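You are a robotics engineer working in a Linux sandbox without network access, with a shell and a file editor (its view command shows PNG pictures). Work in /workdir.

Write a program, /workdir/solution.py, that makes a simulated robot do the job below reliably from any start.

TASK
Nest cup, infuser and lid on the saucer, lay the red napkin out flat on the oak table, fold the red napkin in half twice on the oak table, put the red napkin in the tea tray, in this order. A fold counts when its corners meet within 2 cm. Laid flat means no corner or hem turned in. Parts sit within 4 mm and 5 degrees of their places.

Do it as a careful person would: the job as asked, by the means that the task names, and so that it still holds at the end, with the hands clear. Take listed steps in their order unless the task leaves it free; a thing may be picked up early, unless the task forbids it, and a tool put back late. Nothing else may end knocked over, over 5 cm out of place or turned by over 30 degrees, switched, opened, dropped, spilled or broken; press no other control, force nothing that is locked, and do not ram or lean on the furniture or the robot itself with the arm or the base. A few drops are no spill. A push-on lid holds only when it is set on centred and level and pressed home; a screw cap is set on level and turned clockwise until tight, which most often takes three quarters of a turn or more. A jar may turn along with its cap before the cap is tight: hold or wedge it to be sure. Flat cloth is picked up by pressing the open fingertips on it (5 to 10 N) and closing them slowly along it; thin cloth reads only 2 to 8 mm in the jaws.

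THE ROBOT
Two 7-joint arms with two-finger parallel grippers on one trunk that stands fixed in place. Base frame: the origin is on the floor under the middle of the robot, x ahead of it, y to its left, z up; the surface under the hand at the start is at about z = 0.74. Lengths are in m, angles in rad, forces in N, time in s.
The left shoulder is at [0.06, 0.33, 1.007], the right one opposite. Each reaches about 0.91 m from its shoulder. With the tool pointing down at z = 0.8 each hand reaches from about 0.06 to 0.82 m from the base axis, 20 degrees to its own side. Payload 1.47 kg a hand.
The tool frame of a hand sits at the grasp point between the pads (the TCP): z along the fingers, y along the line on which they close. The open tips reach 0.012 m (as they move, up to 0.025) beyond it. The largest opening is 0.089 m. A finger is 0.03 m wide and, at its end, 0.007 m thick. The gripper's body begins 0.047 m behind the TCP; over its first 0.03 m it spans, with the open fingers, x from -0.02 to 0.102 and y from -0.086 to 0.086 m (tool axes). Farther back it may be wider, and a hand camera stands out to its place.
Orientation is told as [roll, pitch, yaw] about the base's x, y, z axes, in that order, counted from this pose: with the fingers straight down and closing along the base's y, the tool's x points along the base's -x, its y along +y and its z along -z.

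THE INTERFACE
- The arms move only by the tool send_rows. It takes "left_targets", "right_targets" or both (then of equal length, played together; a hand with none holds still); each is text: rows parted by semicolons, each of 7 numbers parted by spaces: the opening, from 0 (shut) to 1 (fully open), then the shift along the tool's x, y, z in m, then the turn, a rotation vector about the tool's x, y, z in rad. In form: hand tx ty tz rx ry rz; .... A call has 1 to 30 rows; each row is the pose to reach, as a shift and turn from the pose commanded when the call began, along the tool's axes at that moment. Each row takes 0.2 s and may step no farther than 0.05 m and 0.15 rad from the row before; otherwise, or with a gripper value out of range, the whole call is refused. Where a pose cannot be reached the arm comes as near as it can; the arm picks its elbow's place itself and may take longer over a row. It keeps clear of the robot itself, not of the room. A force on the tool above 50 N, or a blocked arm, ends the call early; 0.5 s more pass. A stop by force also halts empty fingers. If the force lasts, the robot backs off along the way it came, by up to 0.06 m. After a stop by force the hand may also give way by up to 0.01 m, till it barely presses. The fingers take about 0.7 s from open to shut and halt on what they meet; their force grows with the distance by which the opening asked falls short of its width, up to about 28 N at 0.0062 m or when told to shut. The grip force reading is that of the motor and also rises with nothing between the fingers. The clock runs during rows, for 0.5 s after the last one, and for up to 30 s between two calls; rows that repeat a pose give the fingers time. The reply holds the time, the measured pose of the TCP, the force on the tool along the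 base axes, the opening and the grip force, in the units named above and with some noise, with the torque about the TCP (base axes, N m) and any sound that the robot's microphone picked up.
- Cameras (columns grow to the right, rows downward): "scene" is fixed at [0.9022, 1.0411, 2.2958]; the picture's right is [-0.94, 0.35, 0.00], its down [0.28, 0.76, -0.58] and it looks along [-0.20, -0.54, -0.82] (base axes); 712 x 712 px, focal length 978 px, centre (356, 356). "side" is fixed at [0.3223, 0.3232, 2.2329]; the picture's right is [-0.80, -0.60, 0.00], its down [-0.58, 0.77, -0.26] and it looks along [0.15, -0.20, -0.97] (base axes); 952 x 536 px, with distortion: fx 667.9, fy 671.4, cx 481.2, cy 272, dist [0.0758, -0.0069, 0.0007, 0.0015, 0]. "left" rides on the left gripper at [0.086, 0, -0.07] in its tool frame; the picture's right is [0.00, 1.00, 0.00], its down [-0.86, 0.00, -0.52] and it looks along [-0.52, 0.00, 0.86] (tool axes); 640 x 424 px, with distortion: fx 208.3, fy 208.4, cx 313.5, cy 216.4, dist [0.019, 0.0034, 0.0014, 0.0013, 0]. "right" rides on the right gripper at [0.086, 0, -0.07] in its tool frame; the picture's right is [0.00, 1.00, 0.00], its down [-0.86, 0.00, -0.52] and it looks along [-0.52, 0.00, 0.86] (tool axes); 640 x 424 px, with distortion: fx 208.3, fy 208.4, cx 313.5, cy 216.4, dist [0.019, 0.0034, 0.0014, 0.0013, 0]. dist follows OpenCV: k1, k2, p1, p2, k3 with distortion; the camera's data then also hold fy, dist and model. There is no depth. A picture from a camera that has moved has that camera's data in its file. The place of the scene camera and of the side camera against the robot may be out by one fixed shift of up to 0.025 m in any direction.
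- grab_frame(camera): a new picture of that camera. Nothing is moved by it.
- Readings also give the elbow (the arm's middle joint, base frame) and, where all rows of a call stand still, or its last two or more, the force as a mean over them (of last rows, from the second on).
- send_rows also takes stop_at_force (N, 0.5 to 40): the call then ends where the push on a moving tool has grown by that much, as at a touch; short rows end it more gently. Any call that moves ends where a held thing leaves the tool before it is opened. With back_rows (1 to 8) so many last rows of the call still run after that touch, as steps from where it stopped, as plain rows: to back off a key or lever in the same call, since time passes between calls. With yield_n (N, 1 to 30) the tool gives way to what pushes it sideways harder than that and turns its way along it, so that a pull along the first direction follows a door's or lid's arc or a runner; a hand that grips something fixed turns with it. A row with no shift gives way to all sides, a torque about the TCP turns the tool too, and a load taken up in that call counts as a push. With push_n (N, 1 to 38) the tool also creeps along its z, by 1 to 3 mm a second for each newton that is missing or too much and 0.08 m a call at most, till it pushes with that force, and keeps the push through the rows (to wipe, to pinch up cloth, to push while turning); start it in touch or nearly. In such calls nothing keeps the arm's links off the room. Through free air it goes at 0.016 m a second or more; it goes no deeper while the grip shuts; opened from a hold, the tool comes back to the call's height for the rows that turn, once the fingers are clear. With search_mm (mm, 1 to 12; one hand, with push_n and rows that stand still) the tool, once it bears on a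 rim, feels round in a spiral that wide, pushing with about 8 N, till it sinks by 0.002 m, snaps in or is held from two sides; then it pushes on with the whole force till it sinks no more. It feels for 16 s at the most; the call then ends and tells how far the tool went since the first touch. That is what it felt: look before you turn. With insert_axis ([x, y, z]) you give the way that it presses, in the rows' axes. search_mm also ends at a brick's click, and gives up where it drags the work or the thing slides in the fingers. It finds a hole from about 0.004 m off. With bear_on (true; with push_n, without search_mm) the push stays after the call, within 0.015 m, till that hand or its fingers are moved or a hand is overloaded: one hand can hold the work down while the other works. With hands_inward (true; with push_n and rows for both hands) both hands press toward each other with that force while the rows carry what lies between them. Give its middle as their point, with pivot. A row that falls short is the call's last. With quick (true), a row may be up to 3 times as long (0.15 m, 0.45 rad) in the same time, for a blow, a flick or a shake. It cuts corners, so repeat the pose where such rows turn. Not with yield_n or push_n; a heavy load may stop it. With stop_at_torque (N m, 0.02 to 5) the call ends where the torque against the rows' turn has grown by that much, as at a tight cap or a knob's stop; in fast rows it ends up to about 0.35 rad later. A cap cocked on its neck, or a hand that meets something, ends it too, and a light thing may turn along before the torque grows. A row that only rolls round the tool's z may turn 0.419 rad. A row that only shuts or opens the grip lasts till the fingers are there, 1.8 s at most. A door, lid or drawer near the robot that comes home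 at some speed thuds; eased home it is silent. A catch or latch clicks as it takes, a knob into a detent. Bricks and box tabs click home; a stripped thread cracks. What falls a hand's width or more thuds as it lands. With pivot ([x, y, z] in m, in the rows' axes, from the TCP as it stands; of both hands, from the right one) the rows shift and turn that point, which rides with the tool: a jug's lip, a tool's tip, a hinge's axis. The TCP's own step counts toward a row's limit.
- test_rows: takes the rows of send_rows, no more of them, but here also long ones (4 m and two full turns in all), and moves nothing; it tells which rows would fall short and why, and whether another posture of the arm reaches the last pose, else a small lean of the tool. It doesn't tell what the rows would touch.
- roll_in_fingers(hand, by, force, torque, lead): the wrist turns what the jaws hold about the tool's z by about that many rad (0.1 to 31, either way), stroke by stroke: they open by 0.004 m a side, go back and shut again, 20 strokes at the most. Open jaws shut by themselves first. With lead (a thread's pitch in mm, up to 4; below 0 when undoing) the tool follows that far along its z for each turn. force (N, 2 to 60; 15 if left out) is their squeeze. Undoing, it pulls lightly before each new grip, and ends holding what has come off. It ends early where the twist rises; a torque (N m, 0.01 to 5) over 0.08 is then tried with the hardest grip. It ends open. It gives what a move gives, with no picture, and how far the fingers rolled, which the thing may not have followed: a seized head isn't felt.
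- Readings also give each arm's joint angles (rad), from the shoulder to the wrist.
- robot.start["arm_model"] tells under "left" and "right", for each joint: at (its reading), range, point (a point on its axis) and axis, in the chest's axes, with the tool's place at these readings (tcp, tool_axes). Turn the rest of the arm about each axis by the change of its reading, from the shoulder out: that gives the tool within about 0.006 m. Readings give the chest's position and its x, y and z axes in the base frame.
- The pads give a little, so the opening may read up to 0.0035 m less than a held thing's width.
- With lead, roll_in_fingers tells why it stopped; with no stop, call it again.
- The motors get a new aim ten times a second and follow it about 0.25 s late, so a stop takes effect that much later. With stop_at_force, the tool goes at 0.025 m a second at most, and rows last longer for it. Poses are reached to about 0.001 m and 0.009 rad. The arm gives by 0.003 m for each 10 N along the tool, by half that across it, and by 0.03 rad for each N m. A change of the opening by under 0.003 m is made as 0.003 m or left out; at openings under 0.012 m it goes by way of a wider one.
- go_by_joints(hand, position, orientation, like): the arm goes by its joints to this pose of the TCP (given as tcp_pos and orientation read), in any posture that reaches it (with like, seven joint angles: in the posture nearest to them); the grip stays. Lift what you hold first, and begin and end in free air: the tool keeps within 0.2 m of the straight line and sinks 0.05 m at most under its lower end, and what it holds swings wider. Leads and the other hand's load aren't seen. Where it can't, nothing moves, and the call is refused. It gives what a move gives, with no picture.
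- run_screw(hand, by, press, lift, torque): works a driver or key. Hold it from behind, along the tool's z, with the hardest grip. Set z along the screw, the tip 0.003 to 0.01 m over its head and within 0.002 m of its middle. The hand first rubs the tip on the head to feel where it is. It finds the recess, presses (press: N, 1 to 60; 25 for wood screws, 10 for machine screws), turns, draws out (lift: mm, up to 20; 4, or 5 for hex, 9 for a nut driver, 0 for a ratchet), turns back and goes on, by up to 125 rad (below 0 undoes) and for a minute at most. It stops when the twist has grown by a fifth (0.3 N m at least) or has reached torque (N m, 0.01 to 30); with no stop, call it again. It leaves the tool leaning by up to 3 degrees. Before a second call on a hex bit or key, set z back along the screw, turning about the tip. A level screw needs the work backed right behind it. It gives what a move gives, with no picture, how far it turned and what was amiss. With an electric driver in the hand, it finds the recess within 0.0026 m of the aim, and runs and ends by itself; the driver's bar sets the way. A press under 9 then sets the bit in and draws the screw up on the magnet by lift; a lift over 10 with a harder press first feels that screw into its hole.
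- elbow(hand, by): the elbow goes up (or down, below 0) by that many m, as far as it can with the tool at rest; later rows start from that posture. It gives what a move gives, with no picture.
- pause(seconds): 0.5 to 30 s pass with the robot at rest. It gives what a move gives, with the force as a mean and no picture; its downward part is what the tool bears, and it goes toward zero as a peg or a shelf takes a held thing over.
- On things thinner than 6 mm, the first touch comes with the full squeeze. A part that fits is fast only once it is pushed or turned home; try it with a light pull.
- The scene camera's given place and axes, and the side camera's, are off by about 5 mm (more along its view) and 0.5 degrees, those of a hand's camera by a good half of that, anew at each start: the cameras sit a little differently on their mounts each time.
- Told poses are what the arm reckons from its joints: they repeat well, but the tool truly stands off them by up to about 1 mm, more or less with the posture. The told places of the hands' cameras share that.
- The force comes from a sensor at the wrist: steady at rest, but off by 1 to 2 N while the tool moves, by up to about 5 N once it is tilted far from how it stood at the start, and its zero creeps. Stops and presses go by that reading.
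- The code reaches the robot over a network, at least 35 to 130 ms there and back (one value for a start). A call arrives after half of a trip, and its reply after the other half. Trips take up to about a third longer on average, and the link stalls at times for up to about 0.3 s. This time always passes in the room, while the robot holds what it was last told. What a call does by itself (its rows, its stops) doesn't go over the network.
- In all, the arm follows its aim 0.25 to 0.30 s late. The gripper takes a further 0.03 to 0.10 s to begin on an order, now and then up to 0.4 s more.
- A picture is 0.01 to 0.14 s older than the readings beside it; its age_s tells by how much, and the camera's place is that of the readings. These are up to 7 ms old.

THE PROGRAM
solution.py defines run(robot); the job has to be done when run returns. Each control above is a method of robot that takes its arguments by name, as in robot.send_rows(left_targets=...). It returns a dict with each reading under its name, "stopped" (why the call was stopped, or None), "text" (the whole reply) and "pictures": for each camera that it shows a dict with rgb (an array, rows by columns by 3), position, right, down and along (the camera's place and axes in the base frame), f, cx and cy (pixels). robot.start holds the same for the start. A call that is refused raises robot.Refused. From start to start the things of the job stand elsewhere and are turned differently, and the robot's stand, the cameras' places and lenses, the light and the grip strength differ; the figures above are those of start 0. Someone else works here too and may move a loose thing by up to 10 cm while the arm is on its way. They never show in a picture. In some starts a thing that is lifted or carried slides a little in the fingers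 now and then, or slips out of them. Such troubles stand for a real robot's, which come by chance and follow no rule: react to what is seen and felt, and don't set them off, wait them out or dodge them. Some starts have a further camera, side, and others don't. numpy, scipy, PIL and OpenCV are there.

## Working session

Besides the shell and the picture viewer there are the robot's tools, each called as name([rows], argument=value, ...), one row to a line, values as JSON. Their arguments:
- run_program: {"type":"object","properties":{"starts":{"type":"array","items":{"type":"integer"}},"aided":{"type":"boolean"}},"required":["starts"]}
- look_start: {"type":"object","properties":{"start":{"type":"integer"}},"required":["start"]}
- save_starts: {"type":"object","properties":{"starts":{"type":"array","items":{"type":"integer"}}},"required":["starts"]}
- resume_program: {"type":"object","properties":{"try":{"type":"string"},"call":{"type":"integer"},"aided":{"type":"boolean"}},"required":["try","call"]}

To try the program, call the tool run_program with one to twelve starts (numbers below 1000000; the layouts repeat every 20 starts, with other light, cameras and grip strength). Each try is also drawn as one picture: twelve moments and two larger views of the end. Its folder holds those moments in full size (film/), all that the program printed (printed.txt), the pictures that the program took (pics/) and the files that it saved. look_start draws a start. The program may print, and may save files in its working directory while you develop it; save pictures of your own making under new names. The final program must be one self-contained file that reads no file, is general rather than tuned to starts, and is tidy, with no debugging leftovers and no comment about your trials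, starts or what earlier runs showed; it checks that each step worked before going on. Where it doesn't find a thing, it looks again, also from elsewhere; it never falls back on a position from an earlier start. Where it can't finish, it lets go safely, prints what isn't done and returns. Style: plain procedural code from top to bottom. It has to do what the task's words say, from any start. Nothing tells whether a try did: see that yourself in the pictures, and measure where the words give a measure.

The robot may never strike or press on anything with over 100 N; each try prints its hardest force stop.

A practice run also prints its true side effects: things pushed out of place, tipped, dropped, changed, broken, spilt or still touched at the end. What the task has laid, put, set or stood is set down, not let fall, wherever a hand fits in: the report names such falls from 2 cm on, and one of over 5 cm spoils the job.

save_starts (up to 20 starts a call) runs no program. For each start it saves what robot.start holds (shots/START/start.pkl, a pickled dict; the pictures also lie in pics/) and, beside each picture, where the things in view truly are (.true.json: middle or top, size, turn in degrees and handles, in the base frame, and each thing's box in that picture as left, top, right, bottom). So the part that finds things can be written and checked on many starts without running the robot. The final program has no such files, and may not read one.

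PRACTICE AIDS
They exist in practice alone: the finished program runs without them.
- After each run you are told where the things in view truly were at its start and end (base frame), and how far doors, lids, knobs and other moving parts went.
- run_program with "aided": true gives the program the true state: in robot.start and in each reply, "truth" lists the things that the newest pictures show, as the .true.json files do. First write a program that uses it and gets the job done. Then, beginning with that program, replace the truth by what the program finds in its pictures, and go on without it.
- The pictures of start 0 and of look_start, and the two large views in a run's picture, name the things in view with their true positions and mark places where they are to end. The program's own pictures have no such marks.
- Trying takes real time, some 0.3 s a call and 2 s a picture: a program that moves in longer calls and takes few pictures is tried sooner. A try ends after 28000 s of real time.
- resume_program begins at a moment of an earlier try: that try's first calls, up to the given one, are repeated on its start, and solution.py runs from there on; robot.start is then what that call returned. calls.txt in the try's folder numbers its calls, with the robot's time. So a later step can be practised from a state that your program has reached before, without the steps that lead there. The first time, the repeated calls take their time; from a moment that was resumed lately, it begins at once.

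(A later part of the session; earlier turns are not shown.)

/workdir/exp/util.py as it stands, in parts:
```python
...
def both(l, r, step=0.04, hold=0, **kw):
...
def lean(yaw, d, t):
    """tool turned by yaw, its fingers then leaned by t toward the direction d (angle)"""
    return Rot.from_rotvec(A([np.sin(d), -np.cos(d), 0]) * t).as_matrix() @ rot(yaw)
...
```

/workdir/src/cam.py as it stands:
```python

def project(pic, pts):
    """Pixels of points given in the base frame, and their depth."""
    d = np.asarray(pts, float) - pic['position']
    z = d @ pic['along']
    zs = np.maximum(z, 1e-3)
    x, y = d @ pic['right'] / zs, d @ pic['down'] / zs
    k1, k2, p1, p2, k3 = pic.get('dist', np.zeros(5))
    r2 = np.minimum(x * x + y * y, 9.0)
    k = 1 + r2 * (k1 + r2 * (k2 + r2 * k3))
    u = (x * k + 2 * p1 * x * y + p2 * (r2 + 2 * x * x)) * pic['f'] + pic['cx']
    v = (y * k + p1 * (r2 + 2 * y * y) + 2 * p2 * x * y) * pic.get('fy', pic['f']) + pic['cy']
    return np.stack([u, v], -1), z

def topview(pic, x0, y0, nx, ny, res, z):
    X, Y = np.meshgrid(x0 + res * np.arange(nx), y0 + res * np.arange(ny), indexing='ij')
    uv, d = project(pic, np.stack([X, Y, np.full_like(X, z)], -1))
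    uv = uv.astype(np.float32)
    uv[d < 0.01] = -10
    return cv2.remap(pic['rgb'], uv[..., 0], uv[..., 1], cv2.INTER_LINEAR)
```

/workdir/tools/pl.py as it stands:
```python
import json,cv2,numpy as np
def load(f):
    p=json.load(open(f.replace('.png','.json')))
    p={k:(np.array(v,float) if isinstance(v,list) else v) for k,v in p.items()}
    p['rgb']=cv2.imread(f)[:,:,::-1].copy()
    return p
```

View /workdir/view/m.png

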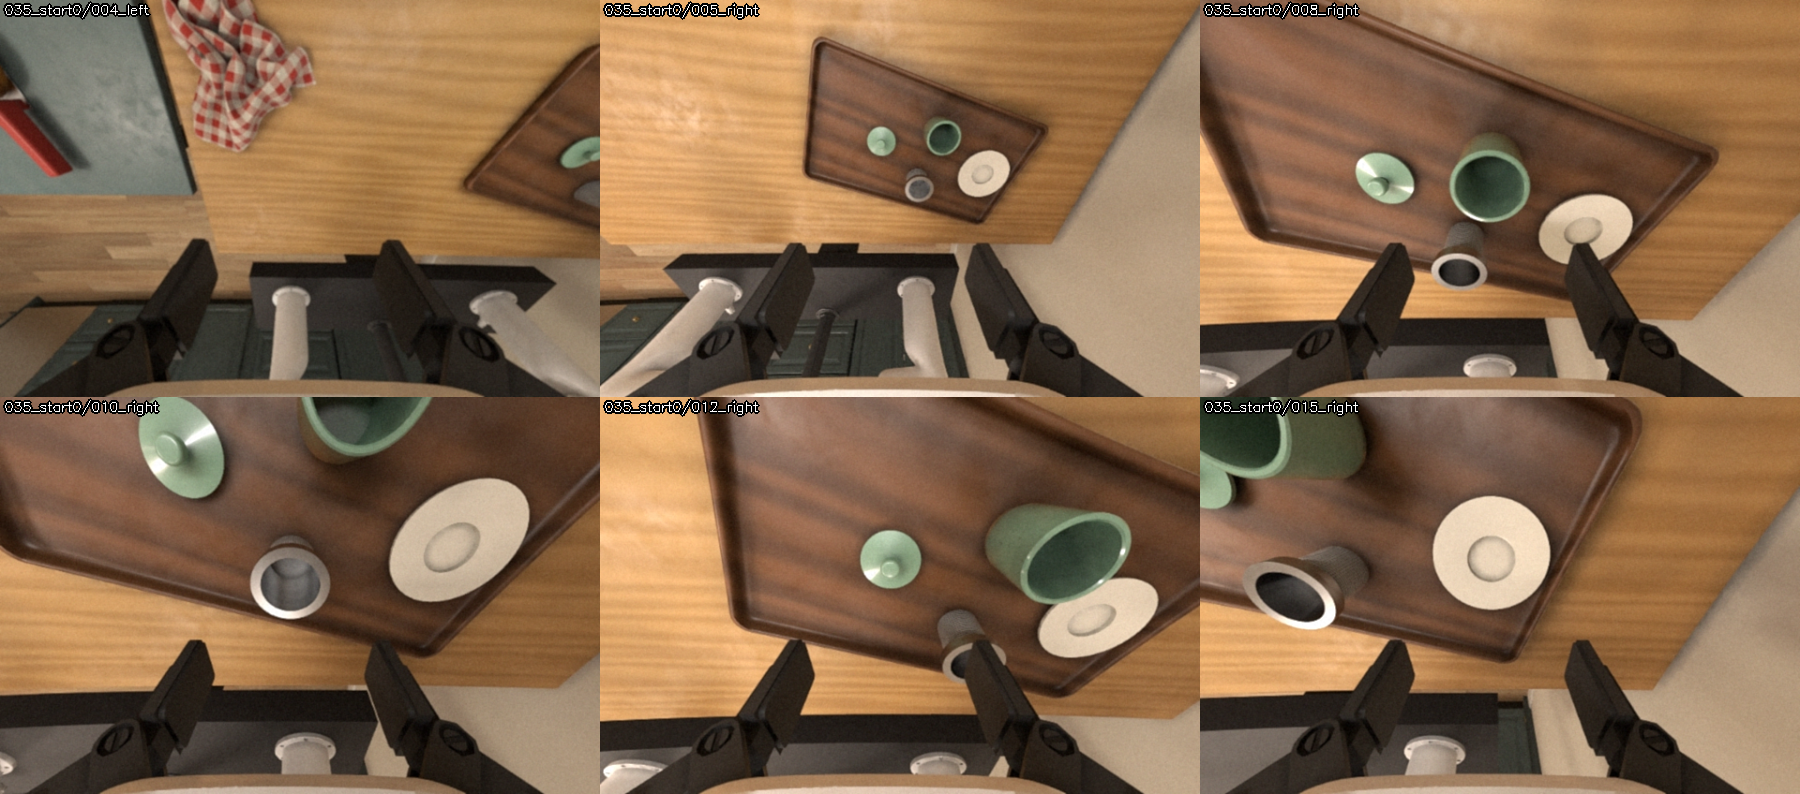

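```bash
cd /workdir && python3 - <<'EOF'
import glob,cv2,numpy as np
ims=[]
for n in range(12):
    f=sorted(glob.glob(f'runs/035_start{n}/pics/0*_right.png'))[1]
    ims.append(cv2.resize(cv2.imread(f)[:300,120:520],(400,300)))
top=np.vstack([np.hstack(ims[i:i+4]) for i in range(0,12,4)])
a=cv2.imread('runs/035_start0/pics/015_right.png')[140:260,30:200]
b=cv2.imread('runs/035_start0/pics/010_right.png')[0:120,110:280]
c=cv2.imread('runs/035_start0/pics/012_right.png')[100:220,405:575]
row=np.hstack([cv2.resize(x,(533,376),interpolation=cv2.INTER_CUBIC) for x in (a,b,c)]); row=np.pad(row,((0,0),(0,1),(0,0)))
cv2.imwrite('view/m.png',np.vstack([top,row]))
EOF
```

```text
(no output)
```

View /workdir/view/m.png

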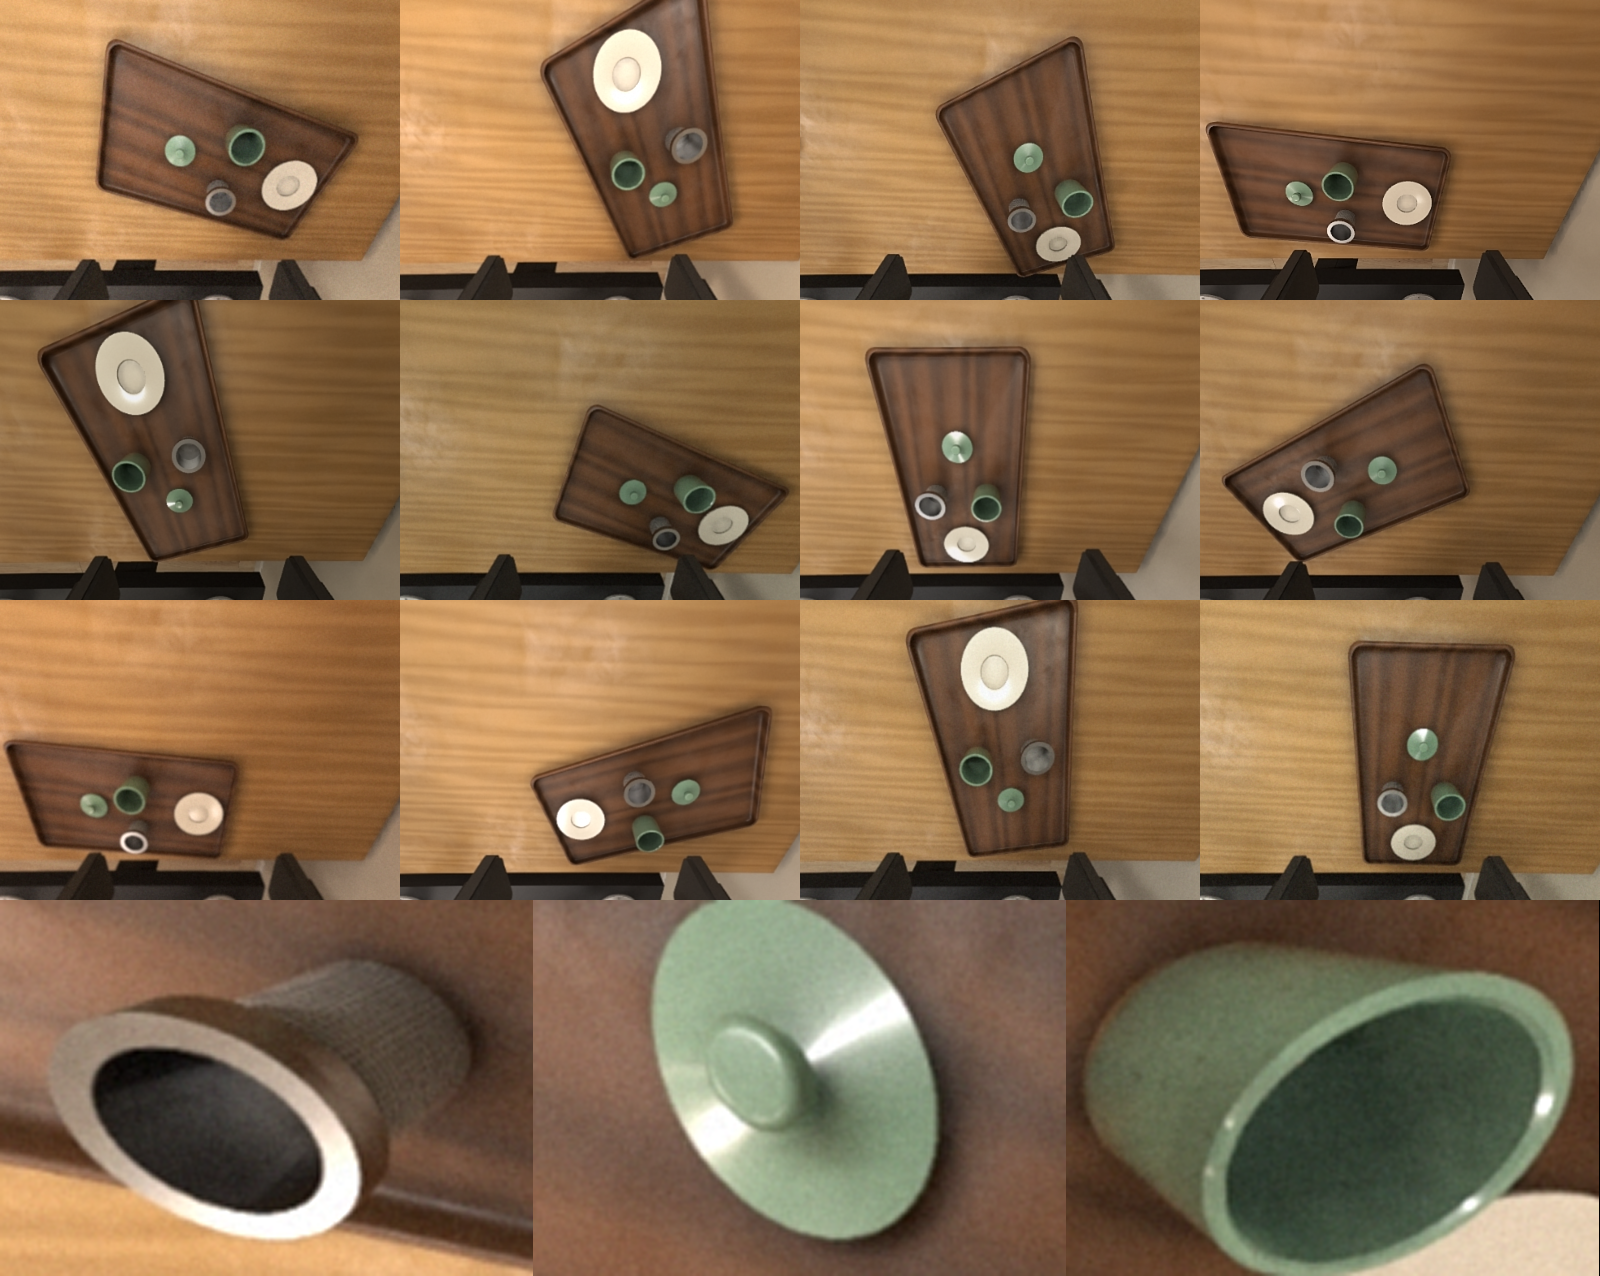

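```bash
cd /workdir && cat > tools/rings.py <<'EOF'
import sys,glob,json,numpy as np,cv2
sys.path.insert(0,'/workdir/tools')
from pl import load
exec(open('/workdir/src/cam.py').read())
np.set_printoptions(precision=4,suppress=True,linewidth=200)
def truth(n,run='035'):
    return {t['name']:np.array(t['centre']) for t in json.load(open(f'/workdir/runs/{run}_start{n}/truth.json')) if 'centre' in t}
def pics(n,run='035',cam='right'):
    return [load(f) for f in sorted(glob.glob(f'/workdir/runs/{run}_start{n}/pics/0*_{cam}.png'))[1:]]
def profile(pic,c,z,rs):
    a=np.linspace(0,2*np.pi,90,endpoint=False)
    P=np.stack([c[0]+rs[:,None]*np.cos(a),c[1]+rs[:,None]*np.sin(a),np.full((len(rs),90),z)],-1)
    uv,_=project(pic,P); uv=uv.astype(np.float32)
    return cv2.remap(pic['rgb'],uv[...,0],uv[...,1],cv2.INTER_LINEAR)
if __name__=='__main__':
    rows=[]
    for n in (0,3,4,10):
        T=truth(n); P=pics(n); ims=[]
        for k,(nm,z) in zip((1,2,3,3,4),(('green cup',0.821),('steel infuser',0.809),('green lid',0.756),('green lid',0.777),('saucer',0.758))):
            c=T[nm]; res=0.0005; h=0.06
            im=topview(P[k],c[0]-h,c[1]-h,240,240,res,z)[::-1,::-1].copy()
            cv2.drawMarker(im,(119,119),(255,0,0),0,8)
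            for r in (0.01,0.02,0.03,0.055): cv2.ellipse(im,(119,119),(int(r/res),int(r/res)),0,-8,8,(255,0,0)); cv2.ellipse(im,(119,119),(int(r/res),int(r/res)),0,172,188,(255,0,0));cv2.ellipse(im,(119,119),(int(r/res),int(r/res)),0,82,98,(255,0,0));cv2.ellipse(im,(119,119),(int(r/res),int(r/res)),0,262,278,(255,0,0))
            ims.append(im)
        rows.append(np.hstack(ims))
    cv2.imwrite('/workdir/view/m.png',np.vstack(rows)[:,:,::-1])
EOF
python3 tools/rings.py
```

```text
(no output)
```

View /workdir/view/m.png

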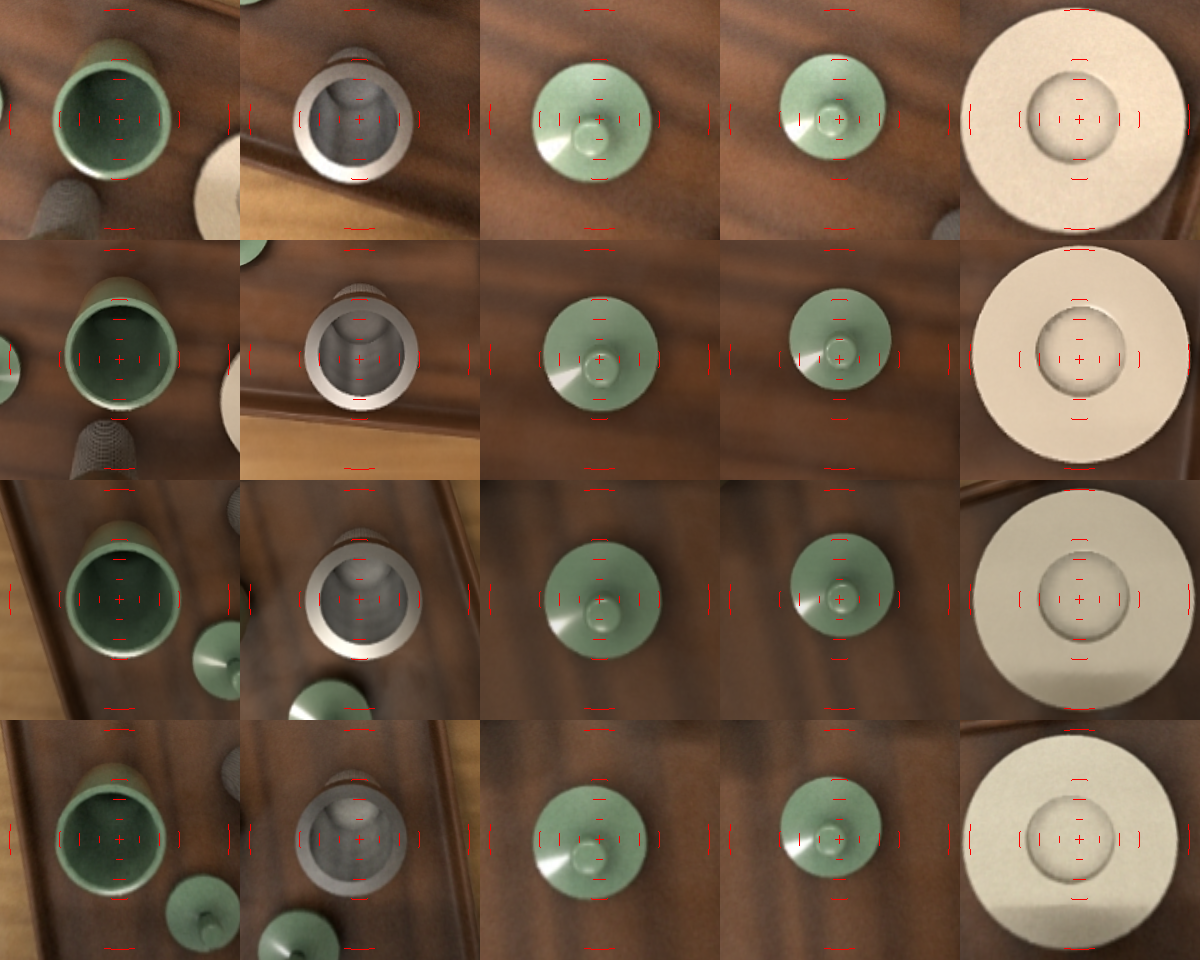

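```bash
cd /workdir && python3 - <<'EOF'
import sys; sys.path.insert(0,'tools')
from rings import *
from scipy.spatial.transform import Rotation as Rot
ims=[]
for n in (0,3,4,10):
    p=pics(n)[0]
    im=cv2.resize(p['rgb'][240:400,60:580],None,fx=3,fy=3,interpolation=cv2.INTER_CUBIC)
    im=np.clip((im/255.0)**0.55*255,0,255).astype(np.uint8)
    R=Rot.from_euler('z',np.pi).as_matrix()@np.diag([-1.,1,-1]); tcp=p['position']-R@np.array([0.086,0,-0.07])
    for sy in (-1,1):
        for x in (-0.015,0.015):
            for y in (0.0444,0.0514):
                for z in (0.012,-0.02):
                    uv,_=project(p,tcp+R@np.array([x,sy*y,z]))
                    cv2.circle(im,(int((uv[0]-60+0.5)*3),int((uv[1]-240+0.5)*3)),2,(255,0,0) if z>0 else (0,255,0),-1)
    ims.append(im[:300]); print(n,p['f'],p['fy'],p['cx'],p['cy'],p['dist'],R.T@p['along'],R.T@p['right'])
cv2.imwrite('view/m.png',np.vstack(ims)[:,:,::-1])
EOF
```

```text
0 208.3 208.4 313.5 216.4 [0.019  0.0034 0.0014 0.0013 0.    ] [-0.5212  0.0037  0.8535] [ 0.0063  1.     -0.0005]
3 208.3 208.4 313.5 216.4 [0.019  0.0034 0.0014 0.0013 0.    ] [-0.5198  0.0008  0.8543] [0.0031 1.     0.001 ]
4 208.3 208.4 313.5 216.4 [0.019  0.0034 0.0014 0.0013 0.    ] [-0.516   0.0036  0.8566] [ 0.0019  1.     -0.0031]
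10 208.3 208.4 313.5 216.4 [0.019  0.0034 0.0014 0.0013 0.    ] [-0.5139  0.001   0.8578] [0.0023 1.     0.0003]
```

View /workdir/view/m.png

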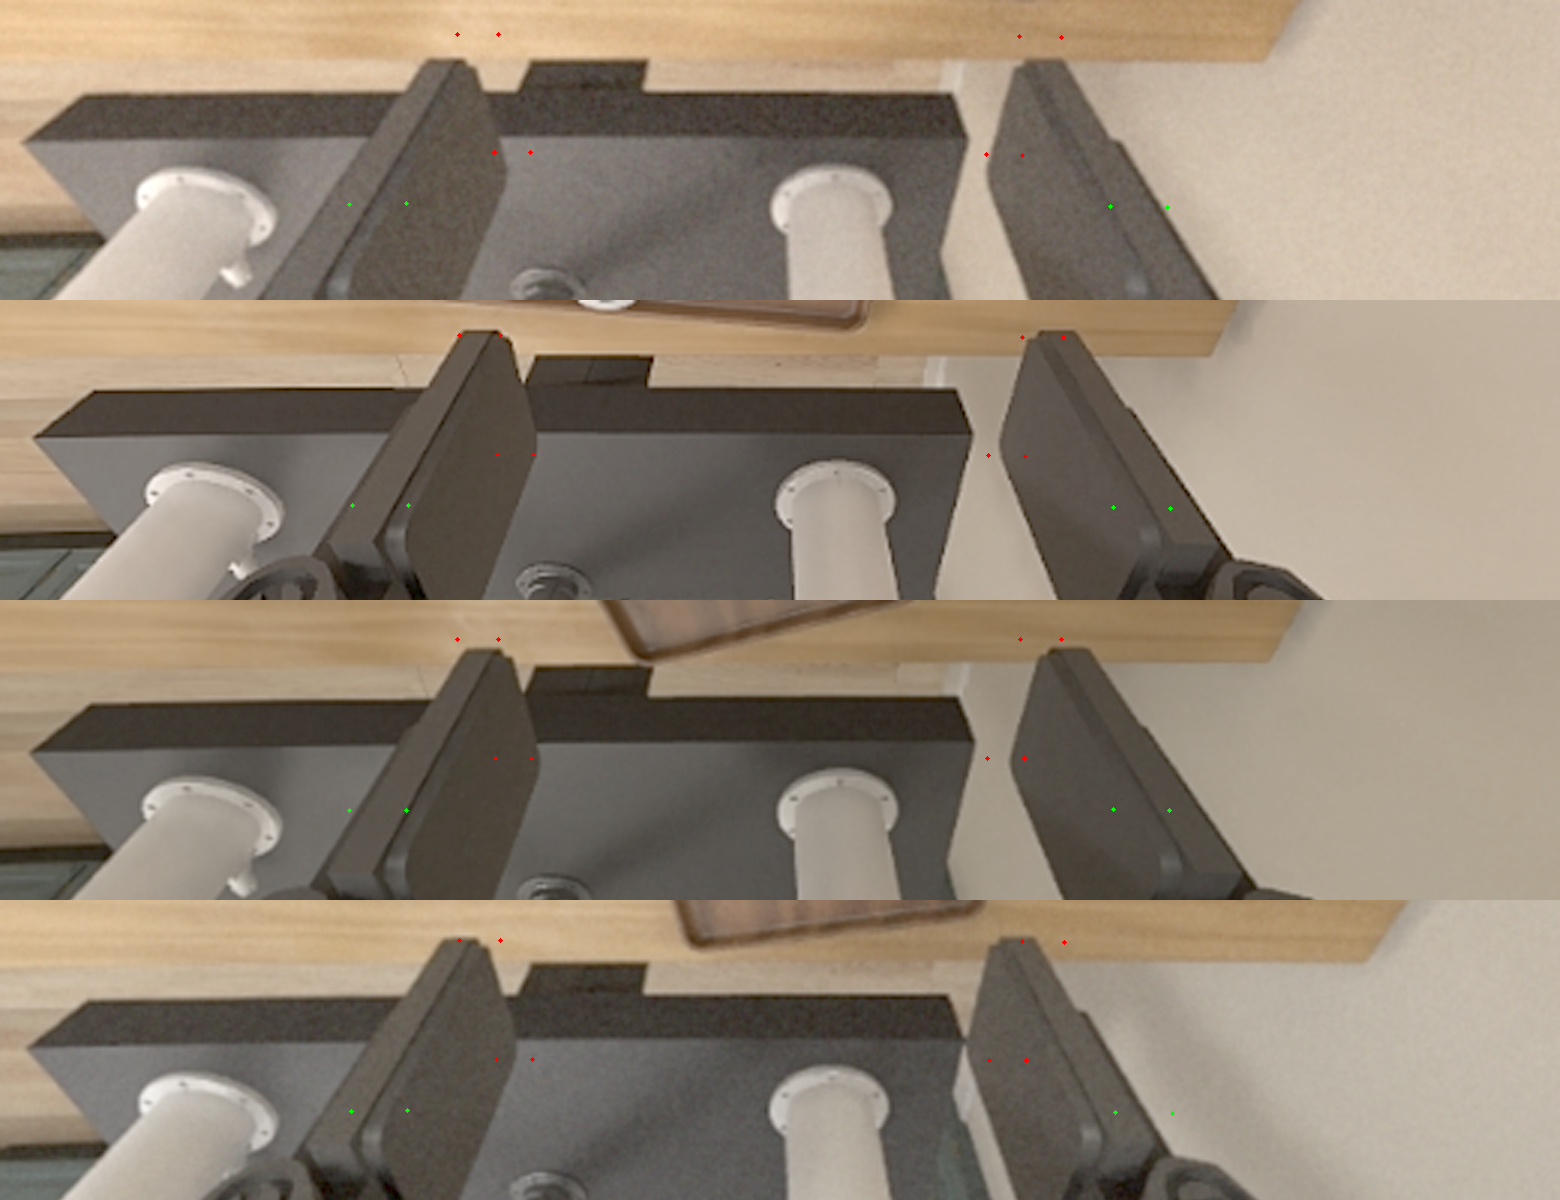

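```bash
cd /workdir && cat > src/see_tea.py <<'EOF'

# ---------------------------------------------------------------- seeing the tea things

# For each round thing: its circles as (radius, height over its foot).
CIRCLES = {
    'saucer': [(0.055, 0.012), (0.023, 0.012)],
    'cup': [(0.0285, 0.075), (0.0243, 0.075)],
    'infuser': [(0.0285, 0.063), (0.022, 0.063)],
    'lid': [(0.029, 0.011), (0.008, 0.031)],
}


def edge_field(top, res):
    """Direction of the edges in a top view, as a doubled angle of length up to 1."""
    smooth = cv2.GaussianBlur(top.astype(np.float32), (0, 0), 0.8)
    g = cv2.Sobel(smooth, cv2.CV_32F, 0, 1) / 8 + 1j * cv2.Sobel(smooth, cv2.CV_32F, 1, 0) / 8
    floor = 0.02 * (smooth.sum(-1) / 3 + 30) * (res / 0.001) ** 0.5
    return (g * g).sum(-1) / ((np.abs(g) ** 2).sum(-1) + 3 * floor ** 2)


def spread(image, radius, res, width, turns=0):
    """Mean of an image over a ring round each pixel, weighted by the ring's direction if turns is 2."""
    n = int((radius + 2 * width) / res) + 1
    i, j = np.mgrid[-n:n + 1, -n:n + 1] * res
    w = np.exp(-0.5 * ((np.hypot(i, j) - radius) / width) ** 2)
    k = w * np.exp(1j * turns * np.arctan2(j, i)) / w.sum()
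    out = cv2.filter2D(np.float32(image.real), -1, np.float32(k.real))
    return out + cv2.filter2D(np.float32(image.imag), -1, np.float32(k.imag)) if turns else out


def find_round(pic, name, around, reach, foot, res):
    """Middle (x, y) of a tea thing that stands at the height foot, and how well it shows (0 to 1)."""
    n = int(2 * (reach + 0.07) / res) + 1
    corner = np.asarray(around[:2]) - (n - 1) / 2 * res
    score = np.zeros((n, n), np.float32)
    for (radius, height), share in zip(CIRCLES[name], (0.7, 0.3) if name in ('saucer', 'lid') else (0.5, 0.5)):
        top = topview(pic, corner, (n, n), res, foot + height)
        score += share * spread(edge_field(top, res), radius, res, max(0.0007, 0.6 * res), 2)
    top = topview(pic, corner, (n, n), res, foot + CIRCLES[name][0][1]).astype(np.float32) + 4
    green = (top[..., 1] - top[..., 0]) / (top[..., 1] + top[..., 0])
    blue = top[..., 2] / top.max(-1)
    light = top.sum(-1) / 3
    ring = lambda image, radius: spread(image, radius, res, 0.002)
    if name == 'saucer':
        fits = (ring(blue, 0.042) > 0.6) & (ring(light, 0.042) > 1.25 * ring(light, 0.064))
    elif name == 'infuser':
        fits = (ring(blue, 0.022) > 0.66) & (ring(green, 0.022) < 0.025)
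    else:
        hollow = ring(light, 0.018) < 0.8 * ring(light, 0.0265)
        fits = (ring(green, 0.022) > 0.02) & (hollow if name == 'cup' else ~hollow)
    i, j = np.mgrid[:n, :n] - (n - 1) / 2
    best = np.where(fits & (np.hypot(i, j) * res <= reach), score, 0)
    i, j = np.unravel_index(best.argmax(), best.shape)
    if best[i, j] <= 0:
        return np.asarray(around[:2], float), 0.0
    near = np.maximum(score[i - 2:i + 3, j - 2:j + 3] - 0.8 * score[i, j], 0)
    shift = (np.mgrid[-2:3, -2:3] * near).sum((1, 2)) / near.sum()
    return corner + (np.array([i, j]) + shift) * res, float(score[i, j])


FINGERTIP = np.array([0.0142, 0.0482, 0.0115])


def camera_shift(pic, p, R):
    """How far a hand's camera sits off its told place (tool axes), from the open fingertips over the bare table."""
    tips = [p + R @ (FINGERTIP * [1, side, 1]) for side in (-1, 1)]
    grey = pic['rgb'][..., 0].astype(np.float32)
    seen = []
    for u, v in project(pic, tips)[0].round().astype(int):
        patch = cv2.resize(grey[v - 25:v + 26, u - 35:u + 36], None, fx=5, fy=5, interpolation=cv2.INTER_CUBIC)
        dark = patch < (np.percentile(patch, 5) + np.median(patch[:25])) / 2
        _, label = cv2.connectedComponents(np.uint8(dark))
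        if not label[-1].any():
            return None
        dark = label == np.bincount(label[-1][label[-1] > 0]).argmax()
        row = np.argmax(dark.sum(1) > 25)
        if row < 10 or row > 200 or not 45 < dark[row + 15].sum() < 115:
            return None
        seen.append([u - 35 + (np.nonzero(dark[row + 15])[0].mean() + 0.5) / 5 - 0.5, v - 25 + row / 5 - 0.5])
    miss = lambda t: (project(dict(pic, position=pic['position'] + R @ t), tips)[0] - seen).ravel()
    fit = least_squares(miss, np.zeros(3), x_scale=0.001)
    return fit.x if np.abs(fit.fun).max() < 1.5 and np.linalg.norm(fit.x) < 0.015 else None
EOF
cat > src/cam.py <<'EOF'

# ---------------------------------------------------------------- cameras

def project(pic, pts):
    """Pixels of points given in the base frame, and their depth."""
    d = np.asarray(pts, float) - pic['position']
    z = d @ pic['along']
    zs = np.maximum(z, 1e-3)
    x, y = d @ pic['right'] / zs, d @ pic['down'] / zs
    k1, k2, p1, p2, k3 = pic.get('dist', np.zeros(5))
    r2 = np.minimum(x * x + y * y, 9.0)
    k = 1 + r2 * (k1 + r2 * (k2 + r2 * k3))
    u = (x * k + 2 * p1 * x * y + p2 * (r2 + 2 * x * x)) * pic['f'] + pic['cx']
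    v = (y * k + p1 * (r2 + 2 * y * y) + 2 * p2 * x * y) * pic.get('fy', pic['f']) + pic['cy']
    return np.stack([u, v], -1), z


def topview(pic, corner, size, res, z, image=None):
    """The picture as a map of the level plane at z: rows run along x, columns along y."""
    X, Y = np.meshgrid(corner[0] + res * np.arange(size[0]), corner[1] + res * np.arange(size[1]), indexing='ij')
    uv, depth = project(pic, np.stack([X, Y, np.full_like(X, z)], -1))
    uv = uv.astype(np.float32)
    uv[depth < 0.01] = -10
    return cv2.remap(pic['rgb'] if image is None else image, uv[..., 0], uv[..., 1], cv2.INTER_LINEAR)
EOF
cat > tools/t_tea.py <<'EOF'
import sys; sys.path.insert(0,'/workdir/tools')
from rings import *
from scipy.spatial.transform import Rotation as Rot
from scipy.optimize import least_squares
exec(open('/workdir/src/see_tea.py').read())
R=Rot.from_euler('z',np.pi).as_matrix()@np.diag([-1.,1,-1])
NM={'cup':'green cup','infuser':'steel infuser','lid':'green lid','saucer':'saucer'}
for n in range(12):
    T=truth(n); P=pics(n); s=''
    for k,v in NM.items():
        c,q=find_round(P[0],k,[0.52,-0.25],0.42,0.746,0.002)
        s+=' %s %.2f %s'%(k,q,np.round((c-T[v][:2])*1000) if v in T else '?')
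    sh=[camera_shift(p,p['position']-R@np.array([0.086,0,-0.07]),R) for p in P]
    print(n,s); print('    shifts',[None if x is None else np.round(x*1000,1).tolist() for x in sh])
    s=''
    for p,(k,v) in zip(P[1:],NM.items()):
        c,q=find_round(p,k,T[v],0.03,0.746,0.0007)
        s+=' %s %.2f %s'%(k,q,np.round((c-T[v][:2])*1000,1))
    print('   ',s)
EOF
time python3 tools/t_tea.py
```

```text
0  cup 0.87 [2. 3.] infuser 0.88 [-1.  3.] lid 0.74 [0. 5.] saucer 0.83 [1. 2.]
    shifts [None, None, None, None, [-1.1, 2.9, 5.1]]
     cup 0.84 [-0.3  3.9] infuser 0.76 [-1.4  3.3] lid 0.86 [-1.1  4. ] saucer 0.85 [0.1 3.2]
1  cup 0.90 [-1.  5.] infuser 0.75 [-2.  7.] lid 0.82 [-1.  7.] saucer 0.86 [-4.  7.]
    shifts [[1.2, 3.2, -1.2], [0.9, 3.3, -1.3], [-7.1, 8.0, 6.9], None, [1.1, 3.1, -1.3]]
     cup 0.00 [0. 0.] infuser 0.80 [-1.   4.2] lid 0.85 [-1.   4.4] saucer 0.88 [-1.3  4.5]
2  cup 0.87 [-1.  7.] infuser 0.90 [-1.  7.] lid 0.82 [-1.  7.] saucer 0.87 ?
    shifts [None, None, [2.3, 4.7, -2.8], [2.6, 4.8, -2.6]]
     cup 0.94 [-1.4  5. ] infuser 0.82 [-1.7  4.5] lid 0.85 [-1.6  5. ]
3  cup 0.90 [ 4. -2.] infuser 0.96 [ 5. -1.] lid 0.74 [ 4. -1.] saucer 0.87 [5. 0.]
    shifts [[-2.4, -1.3, -0.2], None, [-2.3, -1.3, -0.3], None, [-2.6, -1.3, -0.2]]
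     cup 0.94 [ 2.8 -0.8] infuser 0.85 [ 3. -1.] lid 0.87 [ 3.2 -0.5] saucer 0.87 [ 3.1 -0.9]
4  cup 0.90 [-0. -1.] infuser 0.80 [-2. -1.] lid 0.81 [-1. -0.] saucer 0.86 [-1. -1.]
    shifts [[-1.5, -2.8, 2.3], [-1.4, -2.5, 2.1], [-0.4, -1.9, 0.9], None, None]
     cup 0.93 [-0.3 -1.9] infuser 0.81 [-0.7 -2.1] lid 0.87 [ 0.2 -1.4] saucer 0.90 [ 0.3 -2.2]
5  cup 0.83 [-0.  0.] infuser 0.94 [2. 0.] lid 0.82 [1. 0.] saucer 0.81 ?
    shifts [None, [3.1, -0.5, -3.8], None, None]
     cup 0.90 [-0.1 -0.8] infuser 0.84 [-0.  -1.4] lid 0.86 [ 0.5 -0.5]
6  cup 0.86 [5. 2.] infuser 0.95 [3. 3.] lid 0.69 [5. 3.] saucer 0.81 [4. 3.]
    shifts [[-5.8, 0.4, 2.5], [-5.7, 0.4, 2.4], None, None, [-5.4, 0.4, 2.6]]
     cup 0.00 [0. 0.] infuser 0.84 [4.2 1. ] lid 0.87 [5.  1.3] saucer 0.93 [5.  0.8]
7  cup 0.86 [-3.  3.] infuser 0.90 [-3.  3.] lid 0.77 [-3.  3.] saucer 0.83 [-2.  3.]
    shifts [[0.8, -0.3, 4.4], None, [0.7, -0.2, 4.6], [0.6, -0.3, 4.4], [0.7, -0.2, 4.3]]
     cup 0.84 [-1.8 -5.2] infuser 0.75 [-3.7  0.8] lid 0.87 [-2.8  1.1] saucer 0.83 [-2.2  0.3]
8  cup 0.84 [ 2. -0.] infuser 0.92 [3. 0.] lid 0.80 [ 1. -1.] saucer 0.79 [2. 0.]
    shifts [[-1.1, 2.1, 0.2], None, None, None, None]
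     cup 0.95 [1.8 2.2] infuser 0.90 [1.9 2.5] lid 0.85 [0.9 1.7] saucer 0.93 [1.4 1.6]
9  cup 0.81 [5. 2.] infuser 0.76 [4. 1.] lid 0.87 [4. 1.] saucer 0.80 [5. 2.]
    shifts [[-3.7, 0.3, 5.1], None, [-3.9, 0.5, 5.2], None, None]
     cup 0.83 [1.8 0.3] infuser 0.66 [0.9 1.7] lid 0.88 [2.4 0.7] saucer 0.83 [2.4 0.7]
10  cup 0.89 [0. 5.] infuser 0.70 [-1.  7.] lid 0.83 [0. 8.] saucer 0.86 [-4.  6.]
    shifts [[0.5, 4.0, -2.9], None, None, None, None]
     cup 0.92 [-0.3  4.5] infuser 0.71 [-0.2  4.1] lid 0.82 [-0.9  4.9] saucer 0.78 [-0.8  4.5]
11  cup 0.86 [ 2. -1.] infuser 0.90 [ 2. -2.] lid 0.75 [ 2. -0.] saucer 0.85 [ 4. -0.]
    shifts [[-0.8, -1.2, 1.9], [-1.1, -1.0, 2.0], None, None, None]
     cup 0.93 [ 0.5 -1.9] infuser 0.82 [ 0.7 -2. ] lid 0.88 [ 1.1 -1.2] saucer 0.92 [ 1.1 -1.5]
real	0m10.583s
user	0m9.693s
sys	0m1.049s
```

```bash
cd /workdir && mkdir -p old && cp src/base.py old/base0.py && cp exp/util.py old/util0.py && cat > src/00_head.py <<'EOF'
"""Nests a tea set on its saucer, then spreads a napkin, folds it twice and lays it in the tray."""
import numpy as np
import cv2
from scipy.optimize import least_squares
from scipy.spatial.transform import Rotation

HANDS = ('left', 'right')
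SHOULDER = {'left': np.array([0.06, 0.33]), 'right': np.array([0.06, -0.33])}
DOWN = np.diag([-1.0, 1.0, -1.0])
UP = np.array([0.0, 0.0, 1.0])
WIDEST = 0.089
TIP = 0.0254
TABLE = 0.74
TRAY_FLOOR = TABLE + 0.006
TRAY_SIZE = np.array([0.46, 0.26])
SIDE = 0.33

# The robot, its last reply, the openings last asked for, and what has been measured so far.
S = {}


class Failed(Exception):
    """A step cannot be finished."""


EOF
cat > src/10_move.py <<'EOF'
# ---------------------------------------------------------------- moving

def wrap(angle):
    return (angle + np.pi) % (2 * np.pi) - np.pi


def unit(angle):
    return np.array([np.cos(angle), np.sin(angle)])


def heading(v):
    return np.arctan2(v[1], v[0])


def at(xy, z):
    return np.array([xy[0], xy[1], z])


def tool(yaw=np.pi, lean=(0.0, 0.0)):
    """Tool axes: fingers down, turned by yaw, then leaning toward the level vector lean by its length."""
    return Rotation.from_rotvec([lean[1], -lean[0], 0]).as_matrix() @ Rotation.from_rotvec(yaw * UP).as_matrix() @ DOWN


def tip_reach(opening):
    """How far the fingertips stand out beyond the TCP."""
    return float(np.interp(opening, [0.3, 0.5, 0.7, 1.0], [TIP, 0.0236, 0.0207, 0.012]))


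def pos(hand):
    return np.array(S['reply'][hand + '_tcp_pos'], float)


def axes(hand):
    return Rotation.from_euler('xyz', S['reply'][hand + '_orientation']).as_matrix() @ DOWN


def gap(hand):
    return S['reply'][hand + '_finger_gap']


def rows_text(hand, rows):
    p0, R0 = pos(hand), axes(hand)
    lines = ([g, *(R0.T @ (p - p0)), *Rotation.from_matrix(R0.T @ R).as_rotvec()] for p, R, g in rows)
    return '; '.join(' '.join('%.5f' % v for v in line) for line in lines)


def play(paths, **options):
    """Plays rows (place, axes, opening) of one hand or both. True if they ran to their end."""
    n = max(len(rows) for rows in paths.values())
    paths = {hand: rows + rows[-1:] * (n - len(rows)) for hand, rows in paths.items()}
    for i in range(0, n, 30):
        targets = {hand + '_targets': rows_text(hand, rows[i:i + 30]) for hand, rows in paths.items()}
        reply = S['reply'] = S['robot'].send_rows(**targets, **options)
        for hand, rows in paths.items():
            S['opening'][hand] = rows[i:i + 30][-1][2]
        if reply['stopped'] or any('out of reach' in key for key in reply):
            log('   stop:', (reply['stopped'] or 'out of reach')[:70], {h: pos(h) for h in paths})  # dbg
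            return False
    return True


def travel(ways, step=0.04, hold=0, opening=None, **options):
    """Takes the hands through their poses (place, axes) along straight lines, in step with each other."""
    rows = {hand: [(pos(hand), axes(hand), S['opening'][hand] if opening is None else opening)] for hand in ways}
    for poses in zip(*ways.values()):
        legs = {}
        for hand, (p1, R1) in zip(ways, poses):
            p0, R0, g = rows[hand][-1]
            legs[hand] = (p0, R0, g, p1 - p0, Rotation.from_matrix(R0.T @ R1).as_rotvec())
        n = int(max(max(np.linalg.norm(d) / step, np.linalg.norm(w) / 0.13) for *_, d, w in legs.values())) + 1
        for hand, (p0, R0, g, d, w) in legs.items():
            rows[hand] += [(p0 + d * k / n, R0 @ Rotation.from_rotvec(w * k / n).as_matrix(), g) for k in range(1, n + 1)]
    return play({hand: r[1:] + r[-1:] * hold for hand, r in rows.items()}, **options)


def move(hand, *places, R=None, **options):
    return travel({hand: [(p, axes(hand) if R is None else R) for p in places]}, **options)


def grip(hands, *openings):
    return play({hand: [(pos(hand), axes(hand), g) for g in openings] for hand in hands})


def touch_down(hand, depth, force=3):
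    """Lowers the hand by depth at the most. True if it met something."""
    move(hand, pos(hand) - depth * UP, step=0.004, stop_at_force=force)
    return bool(S['reply']['stopped'])


def jump(hand, p, R):
    """Goes to a pose through free air, ending with the elbow up. True if the arm got there."""
    side = 1 if hand == 'right' else -1
    swing = side * heading((p - 0.25 * R[:, 2])[:2] - SHOULDER[hand])
    yaw = heading([R[1, 1] - R[0, 0], -R[0, 1] - R[1, 0]])
    like = [swing, 0.3, 0, 1.7, 0, 1.2, wrap(swing + np.pi - side * yaw)]
    try:
        S['reply'] = S['robot'].go_by_joints(hand=hand, position=[float(v) for v in p], like=[float(v) for v in like],
                                             orientation=Rotation.from_matrix(R @ DOWN).as_euler('xyz').tolist())
    except S['robot'].Refused as e:
        log('   jump refused', hand, p, yaw, str(e)[:80])  # dbg
        return False
    return np.linalg.norm(pos(hand) - p) < 0.01


def look(hand):
    """A picture of the hand's camera, with its place corrected."""
    pic = dict(S['robot'].grab_frame(camera=hand)['pictures'][hand])
    pic['position'] = pic['position'] + axes(hand) @ S['shift'][hand]
    save(hand, pic)  # dbg
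    return pic

EOF
mv src/cam.py src/20_cam.py; mv src/see_tea.py src/30_see_tea.py; rm src/base.py
sed -i "s#src/cam.py#src/20_cam.py#" tools/*.py; sed -i "s#src/see_tea.py#src/30_see_tea.py#" tools/*.py
cat > src/dbg.py <<'EOF'
import time, pickle
T0 = time.time()
np.set_printoptions(precision=4, suppress=True, linewidth=220)
def log(*a):
    with open('log.txt', 'a') as f:
        print('%6.1f %4.0f' % (S['reply']['time'], time.time() - T0), *a, file=f)
def save(hand, pic):
    S['n'] = S.get('n', 0) + 1
    with open('shots.txt', 'a') as f:
        print(S['n'], hand, S['reply']['time'], *S['shift'][hand], file=f)
def truth(name, cam='scene'):
    for t in S['robot'].grab_frame(camera=cam).get('truth', []):
        if name in t['name'] and 'centre' in t: return t
def true_log(name, cam, tag=''):
    if 'truth' not in S['robot'].start: return
    t = truth(name, cam)
    if t: log('   TRUE', tag, name, {k: v for k, v in t.items() if k in ('centre', 'tilt', 'foot_top_z', 'own_corners', 'lies_open', 'top_z')})
    return t

EOF
python3 - <<'EOF'
import sys; sys.path.insert(0,'/workdir/tools')
from rings import *
# top views of both survey pictures
ims=[]
for n in range(12):
    a=pics(n)[0]; b=pics(n,cam='left')[0]
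    A=topview(a,(0.15,-0.8),(175,250),0.004,0.75); B=topview(b,(0.15,0.0),(175,175),0.004,0.74)
    ims.append(np.hstack([A,B])[::-1,::-1])
cv2.imwrite('view/m.png',np.vstack([np.hstack(ims[i:i+3]) for i in range(0,12,3)])[:,:,::-1])
EOF
```

```text
(no output)
```

View /workdir/view/m.png

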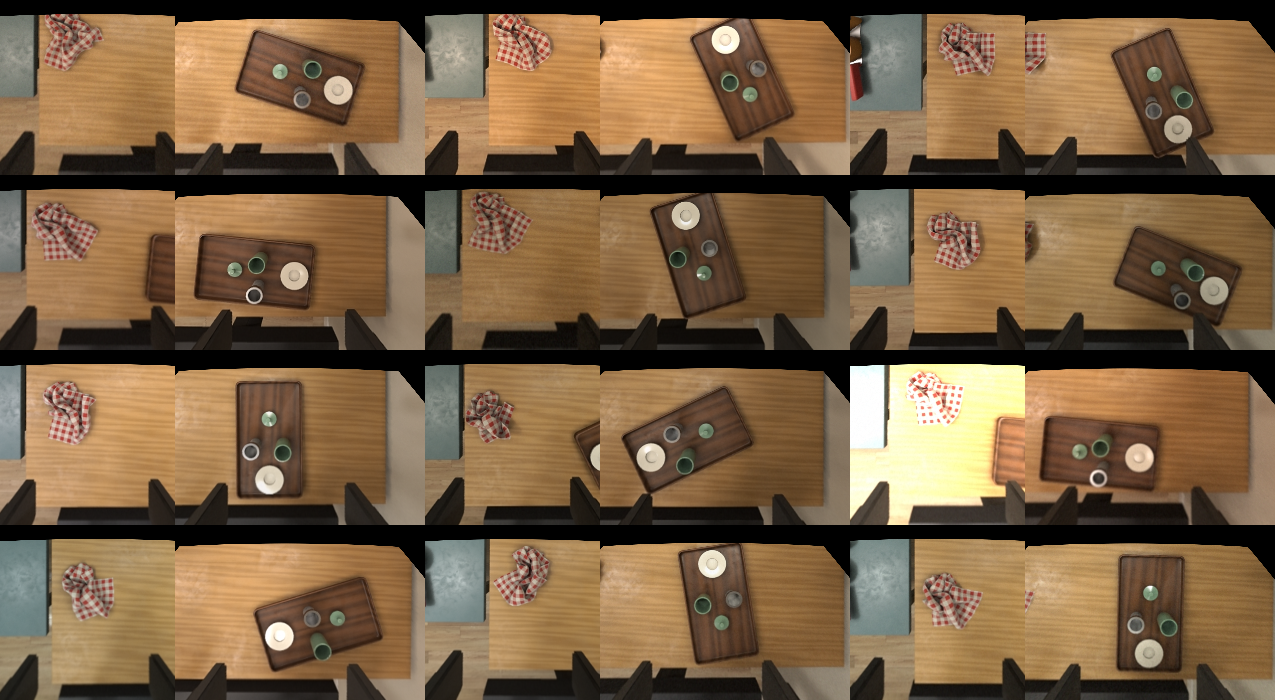

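```bash
cd /workdir && python3 - <<'EOF'
import glob,cv2,numpy as np,json
fs=sorted(glob.glob('runs/*/pics/*_left.png')+glob.glob('runs/*/pics/*_right.png')+glob.glob('shots/*/pics/*_left.png')+glob.glob('shots/*/pics/*_right.png'))
st=[]
for f in fs:
    im=cv2.imread(f); g=im[...,1].astype(np.float32)
    st.append((f,(im.max(-1)>=253).mean(),np.percentile(im[...,2],90),np.abs(cv2.Laplacian(cv2.GaussianBlur(g,(0,0),1),cv2.CV_32F)).mean()/g.mean()))
print(len(st))
for k,rev in ((1,True),(2,False),(3,False)):
    print([(s[0].replace('/pics','').replace('runs/',''),round(float(s[k]),3)) for s in sorted(st,key=lambda s:s[k],reverse=rev)[:8]], np.median([s[k] for s in st]))
print([s for s in st if 'start8/' in s[0] and 'left' in s[0]])
print(open('runs/035_start8/pics/004_left.json').read())
EOF
```

```text
359
[('035_start8/004_left.png', 0.598), ('035_start8/000_left.png', 0.567), ('shots/8/000_left.png', 0.567), ('002_start0/007_right.png', 0.13), ('shots/13/000_left.png', 0.125), ('035_start1/010_right.png', 0.055), ('020_start0/145_right.png', 0.053), ('035_start1/005_right.png', 0.051)] 0.0
[('035_start7/000_right.png', 134.0), ('shots/7/000_right.png', 134.0), ('035_start4/012_right.png', 136.0), ('035_start7/014_right.png', 143.0), ('shots/16/000_right.png', 143.0), ('035_start7/009_right.png', 146.0), ('035_start4/004_left.png', 149.0), ('035_start4/008_right.png', 150.0)] 197.0
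[('008_start0/078_left.png', 0.011), ('035_start9/000_left.png', 0.012), ('shots/9/000_left.png', 0.012), ('008_start0/080_left.png', 0.012), ('035_start1/015_right.png', 0.012), ('035_start8/000_left.png', 0.012), ('shots/8/000_left.png', 0.012), ('009_start0/082_left.png', 0.012)] 0.016864682
[('runs/035_start8/pics/000_left.png', np.float64(0.5674233490566037), np.float64(255.0), np.float32(0.011841112)), ('runs/035_start8/pics/004_left.png', np.float64(0.5979694870283019), np.float64(255.0), np.float32(0.0124129085))]
{"position": [0.6861, 0.3206, 1.1505], "right": [0.0023, -1.0, -0.0008], "down": [-0.8556, -0.0024, 0.5176], "along": [-0.5176, -0.0004, -0.8556], "f": 208.3, "cx": 313.5, "cy": 216.4, "fy": 208.4, "dist": [0.019, 0.0034, 0.0014, 0.0013, 0], "model": "radial", "age_s": 0.104}
```

save_starts(starts=[20,21,22,23,24,25,26,27,28,29,30,31,32,33,34,35,36,37,38,39])

```text
shots/20: start.pkl, pics/000_scene.true.json, pics/000_right.true.json, pics/000_left.true.json, pics/000_side.true.json
shots/21: start.pkl, pics/000_scene.true.json, pics/000_right.true.json, pics/000_left.true.json, pics/000_side.true.json
shots/22: start.pkl, pics/000_scene.true.json, pics/000_right.true.json, pics/000_left.true.json, pics/000_side.true.json
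shots/23: start.pkl, pics/000_scene.true.json, pics/000_right.true.json, pics/000_left.true.json, pics/000_side.true.json
shots/24: start.pkl, pics/000_scene.true.json, pics/000_right.true.json, pics/000_left.true.json, pics/000_side.true.json
shots/25: start.pkl, pics/000_scene.true.json, pics/000_right.true.json, pics/000_left.true.json, pics/000_side.true.json
shots/26: start.pkl, pics/000_scene.true.json, pics/000_right.true.json, pics/000_left.true.json, pics/000_side.true.json
shots/27: start.pkl, pics/000_scene.true.json, pics/000_right.true.json, pics/000_left.true.json, pics/000_side.true.json
shots/28: start.pkl, pics/000_scene.true.json, pics/000_right.true.json, pics/000_left.true.json, pics/000_side.true.json
shots/29: start.pkl, pics/000_scene.true.json, pics/000_right.true.json, pics/000_left.true.json, pics/000_side.true.json
shots/30: start.pkl, pics/000_scene.true.json, pics/000_right.true.json, pics/000_left.true.json, pics/000_side.true.json
shots/31: start.pkl, pics/000_scene.true.json, pics/000_right.true.json, pics/000_left.true.json, pics/000_side.true.json
shots/32: start.pkl, pics/000_scene.true.json, pics/000_right.true.json, pics/000_left.true.json, pics/000_side.true.json
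shots/33: start.pkl, pics/000_scene.true.json, pics/000_right.true.json, pics/000_left.true.json, pics/000_side.true.json
shots/34: start.pkl, pics/000_scene.true.json, pics/000_right.true.json, pics/000_left.true.json, pics/000_side.true.json
shots/35: start.pkl, pics/000_scene.true.json, pics/000_right.true.json, pics/000_left.true.json, pics/000_side.true.json
shots/36: start.pkl, pics/000_scene.true.json, pics/000_right.true.json, pics/000_left.true.json, pics/000_side.true.json
shots/37: start.pkl, pics/000_scene.true.json, pics/000_right.true.json, pics/000_left.true.json, pics/000_side.true.json
shots/38: start.pkl, pics/000_scene.true.json, pics/000_right.true.json, pics/000_left.true.json, pics/000_side.true.json
shots/39: start.pkl, pics/000_scene.true.json, pics/000_right.true.json, pics/000_left.true.json, pics/000_side.true.json
```

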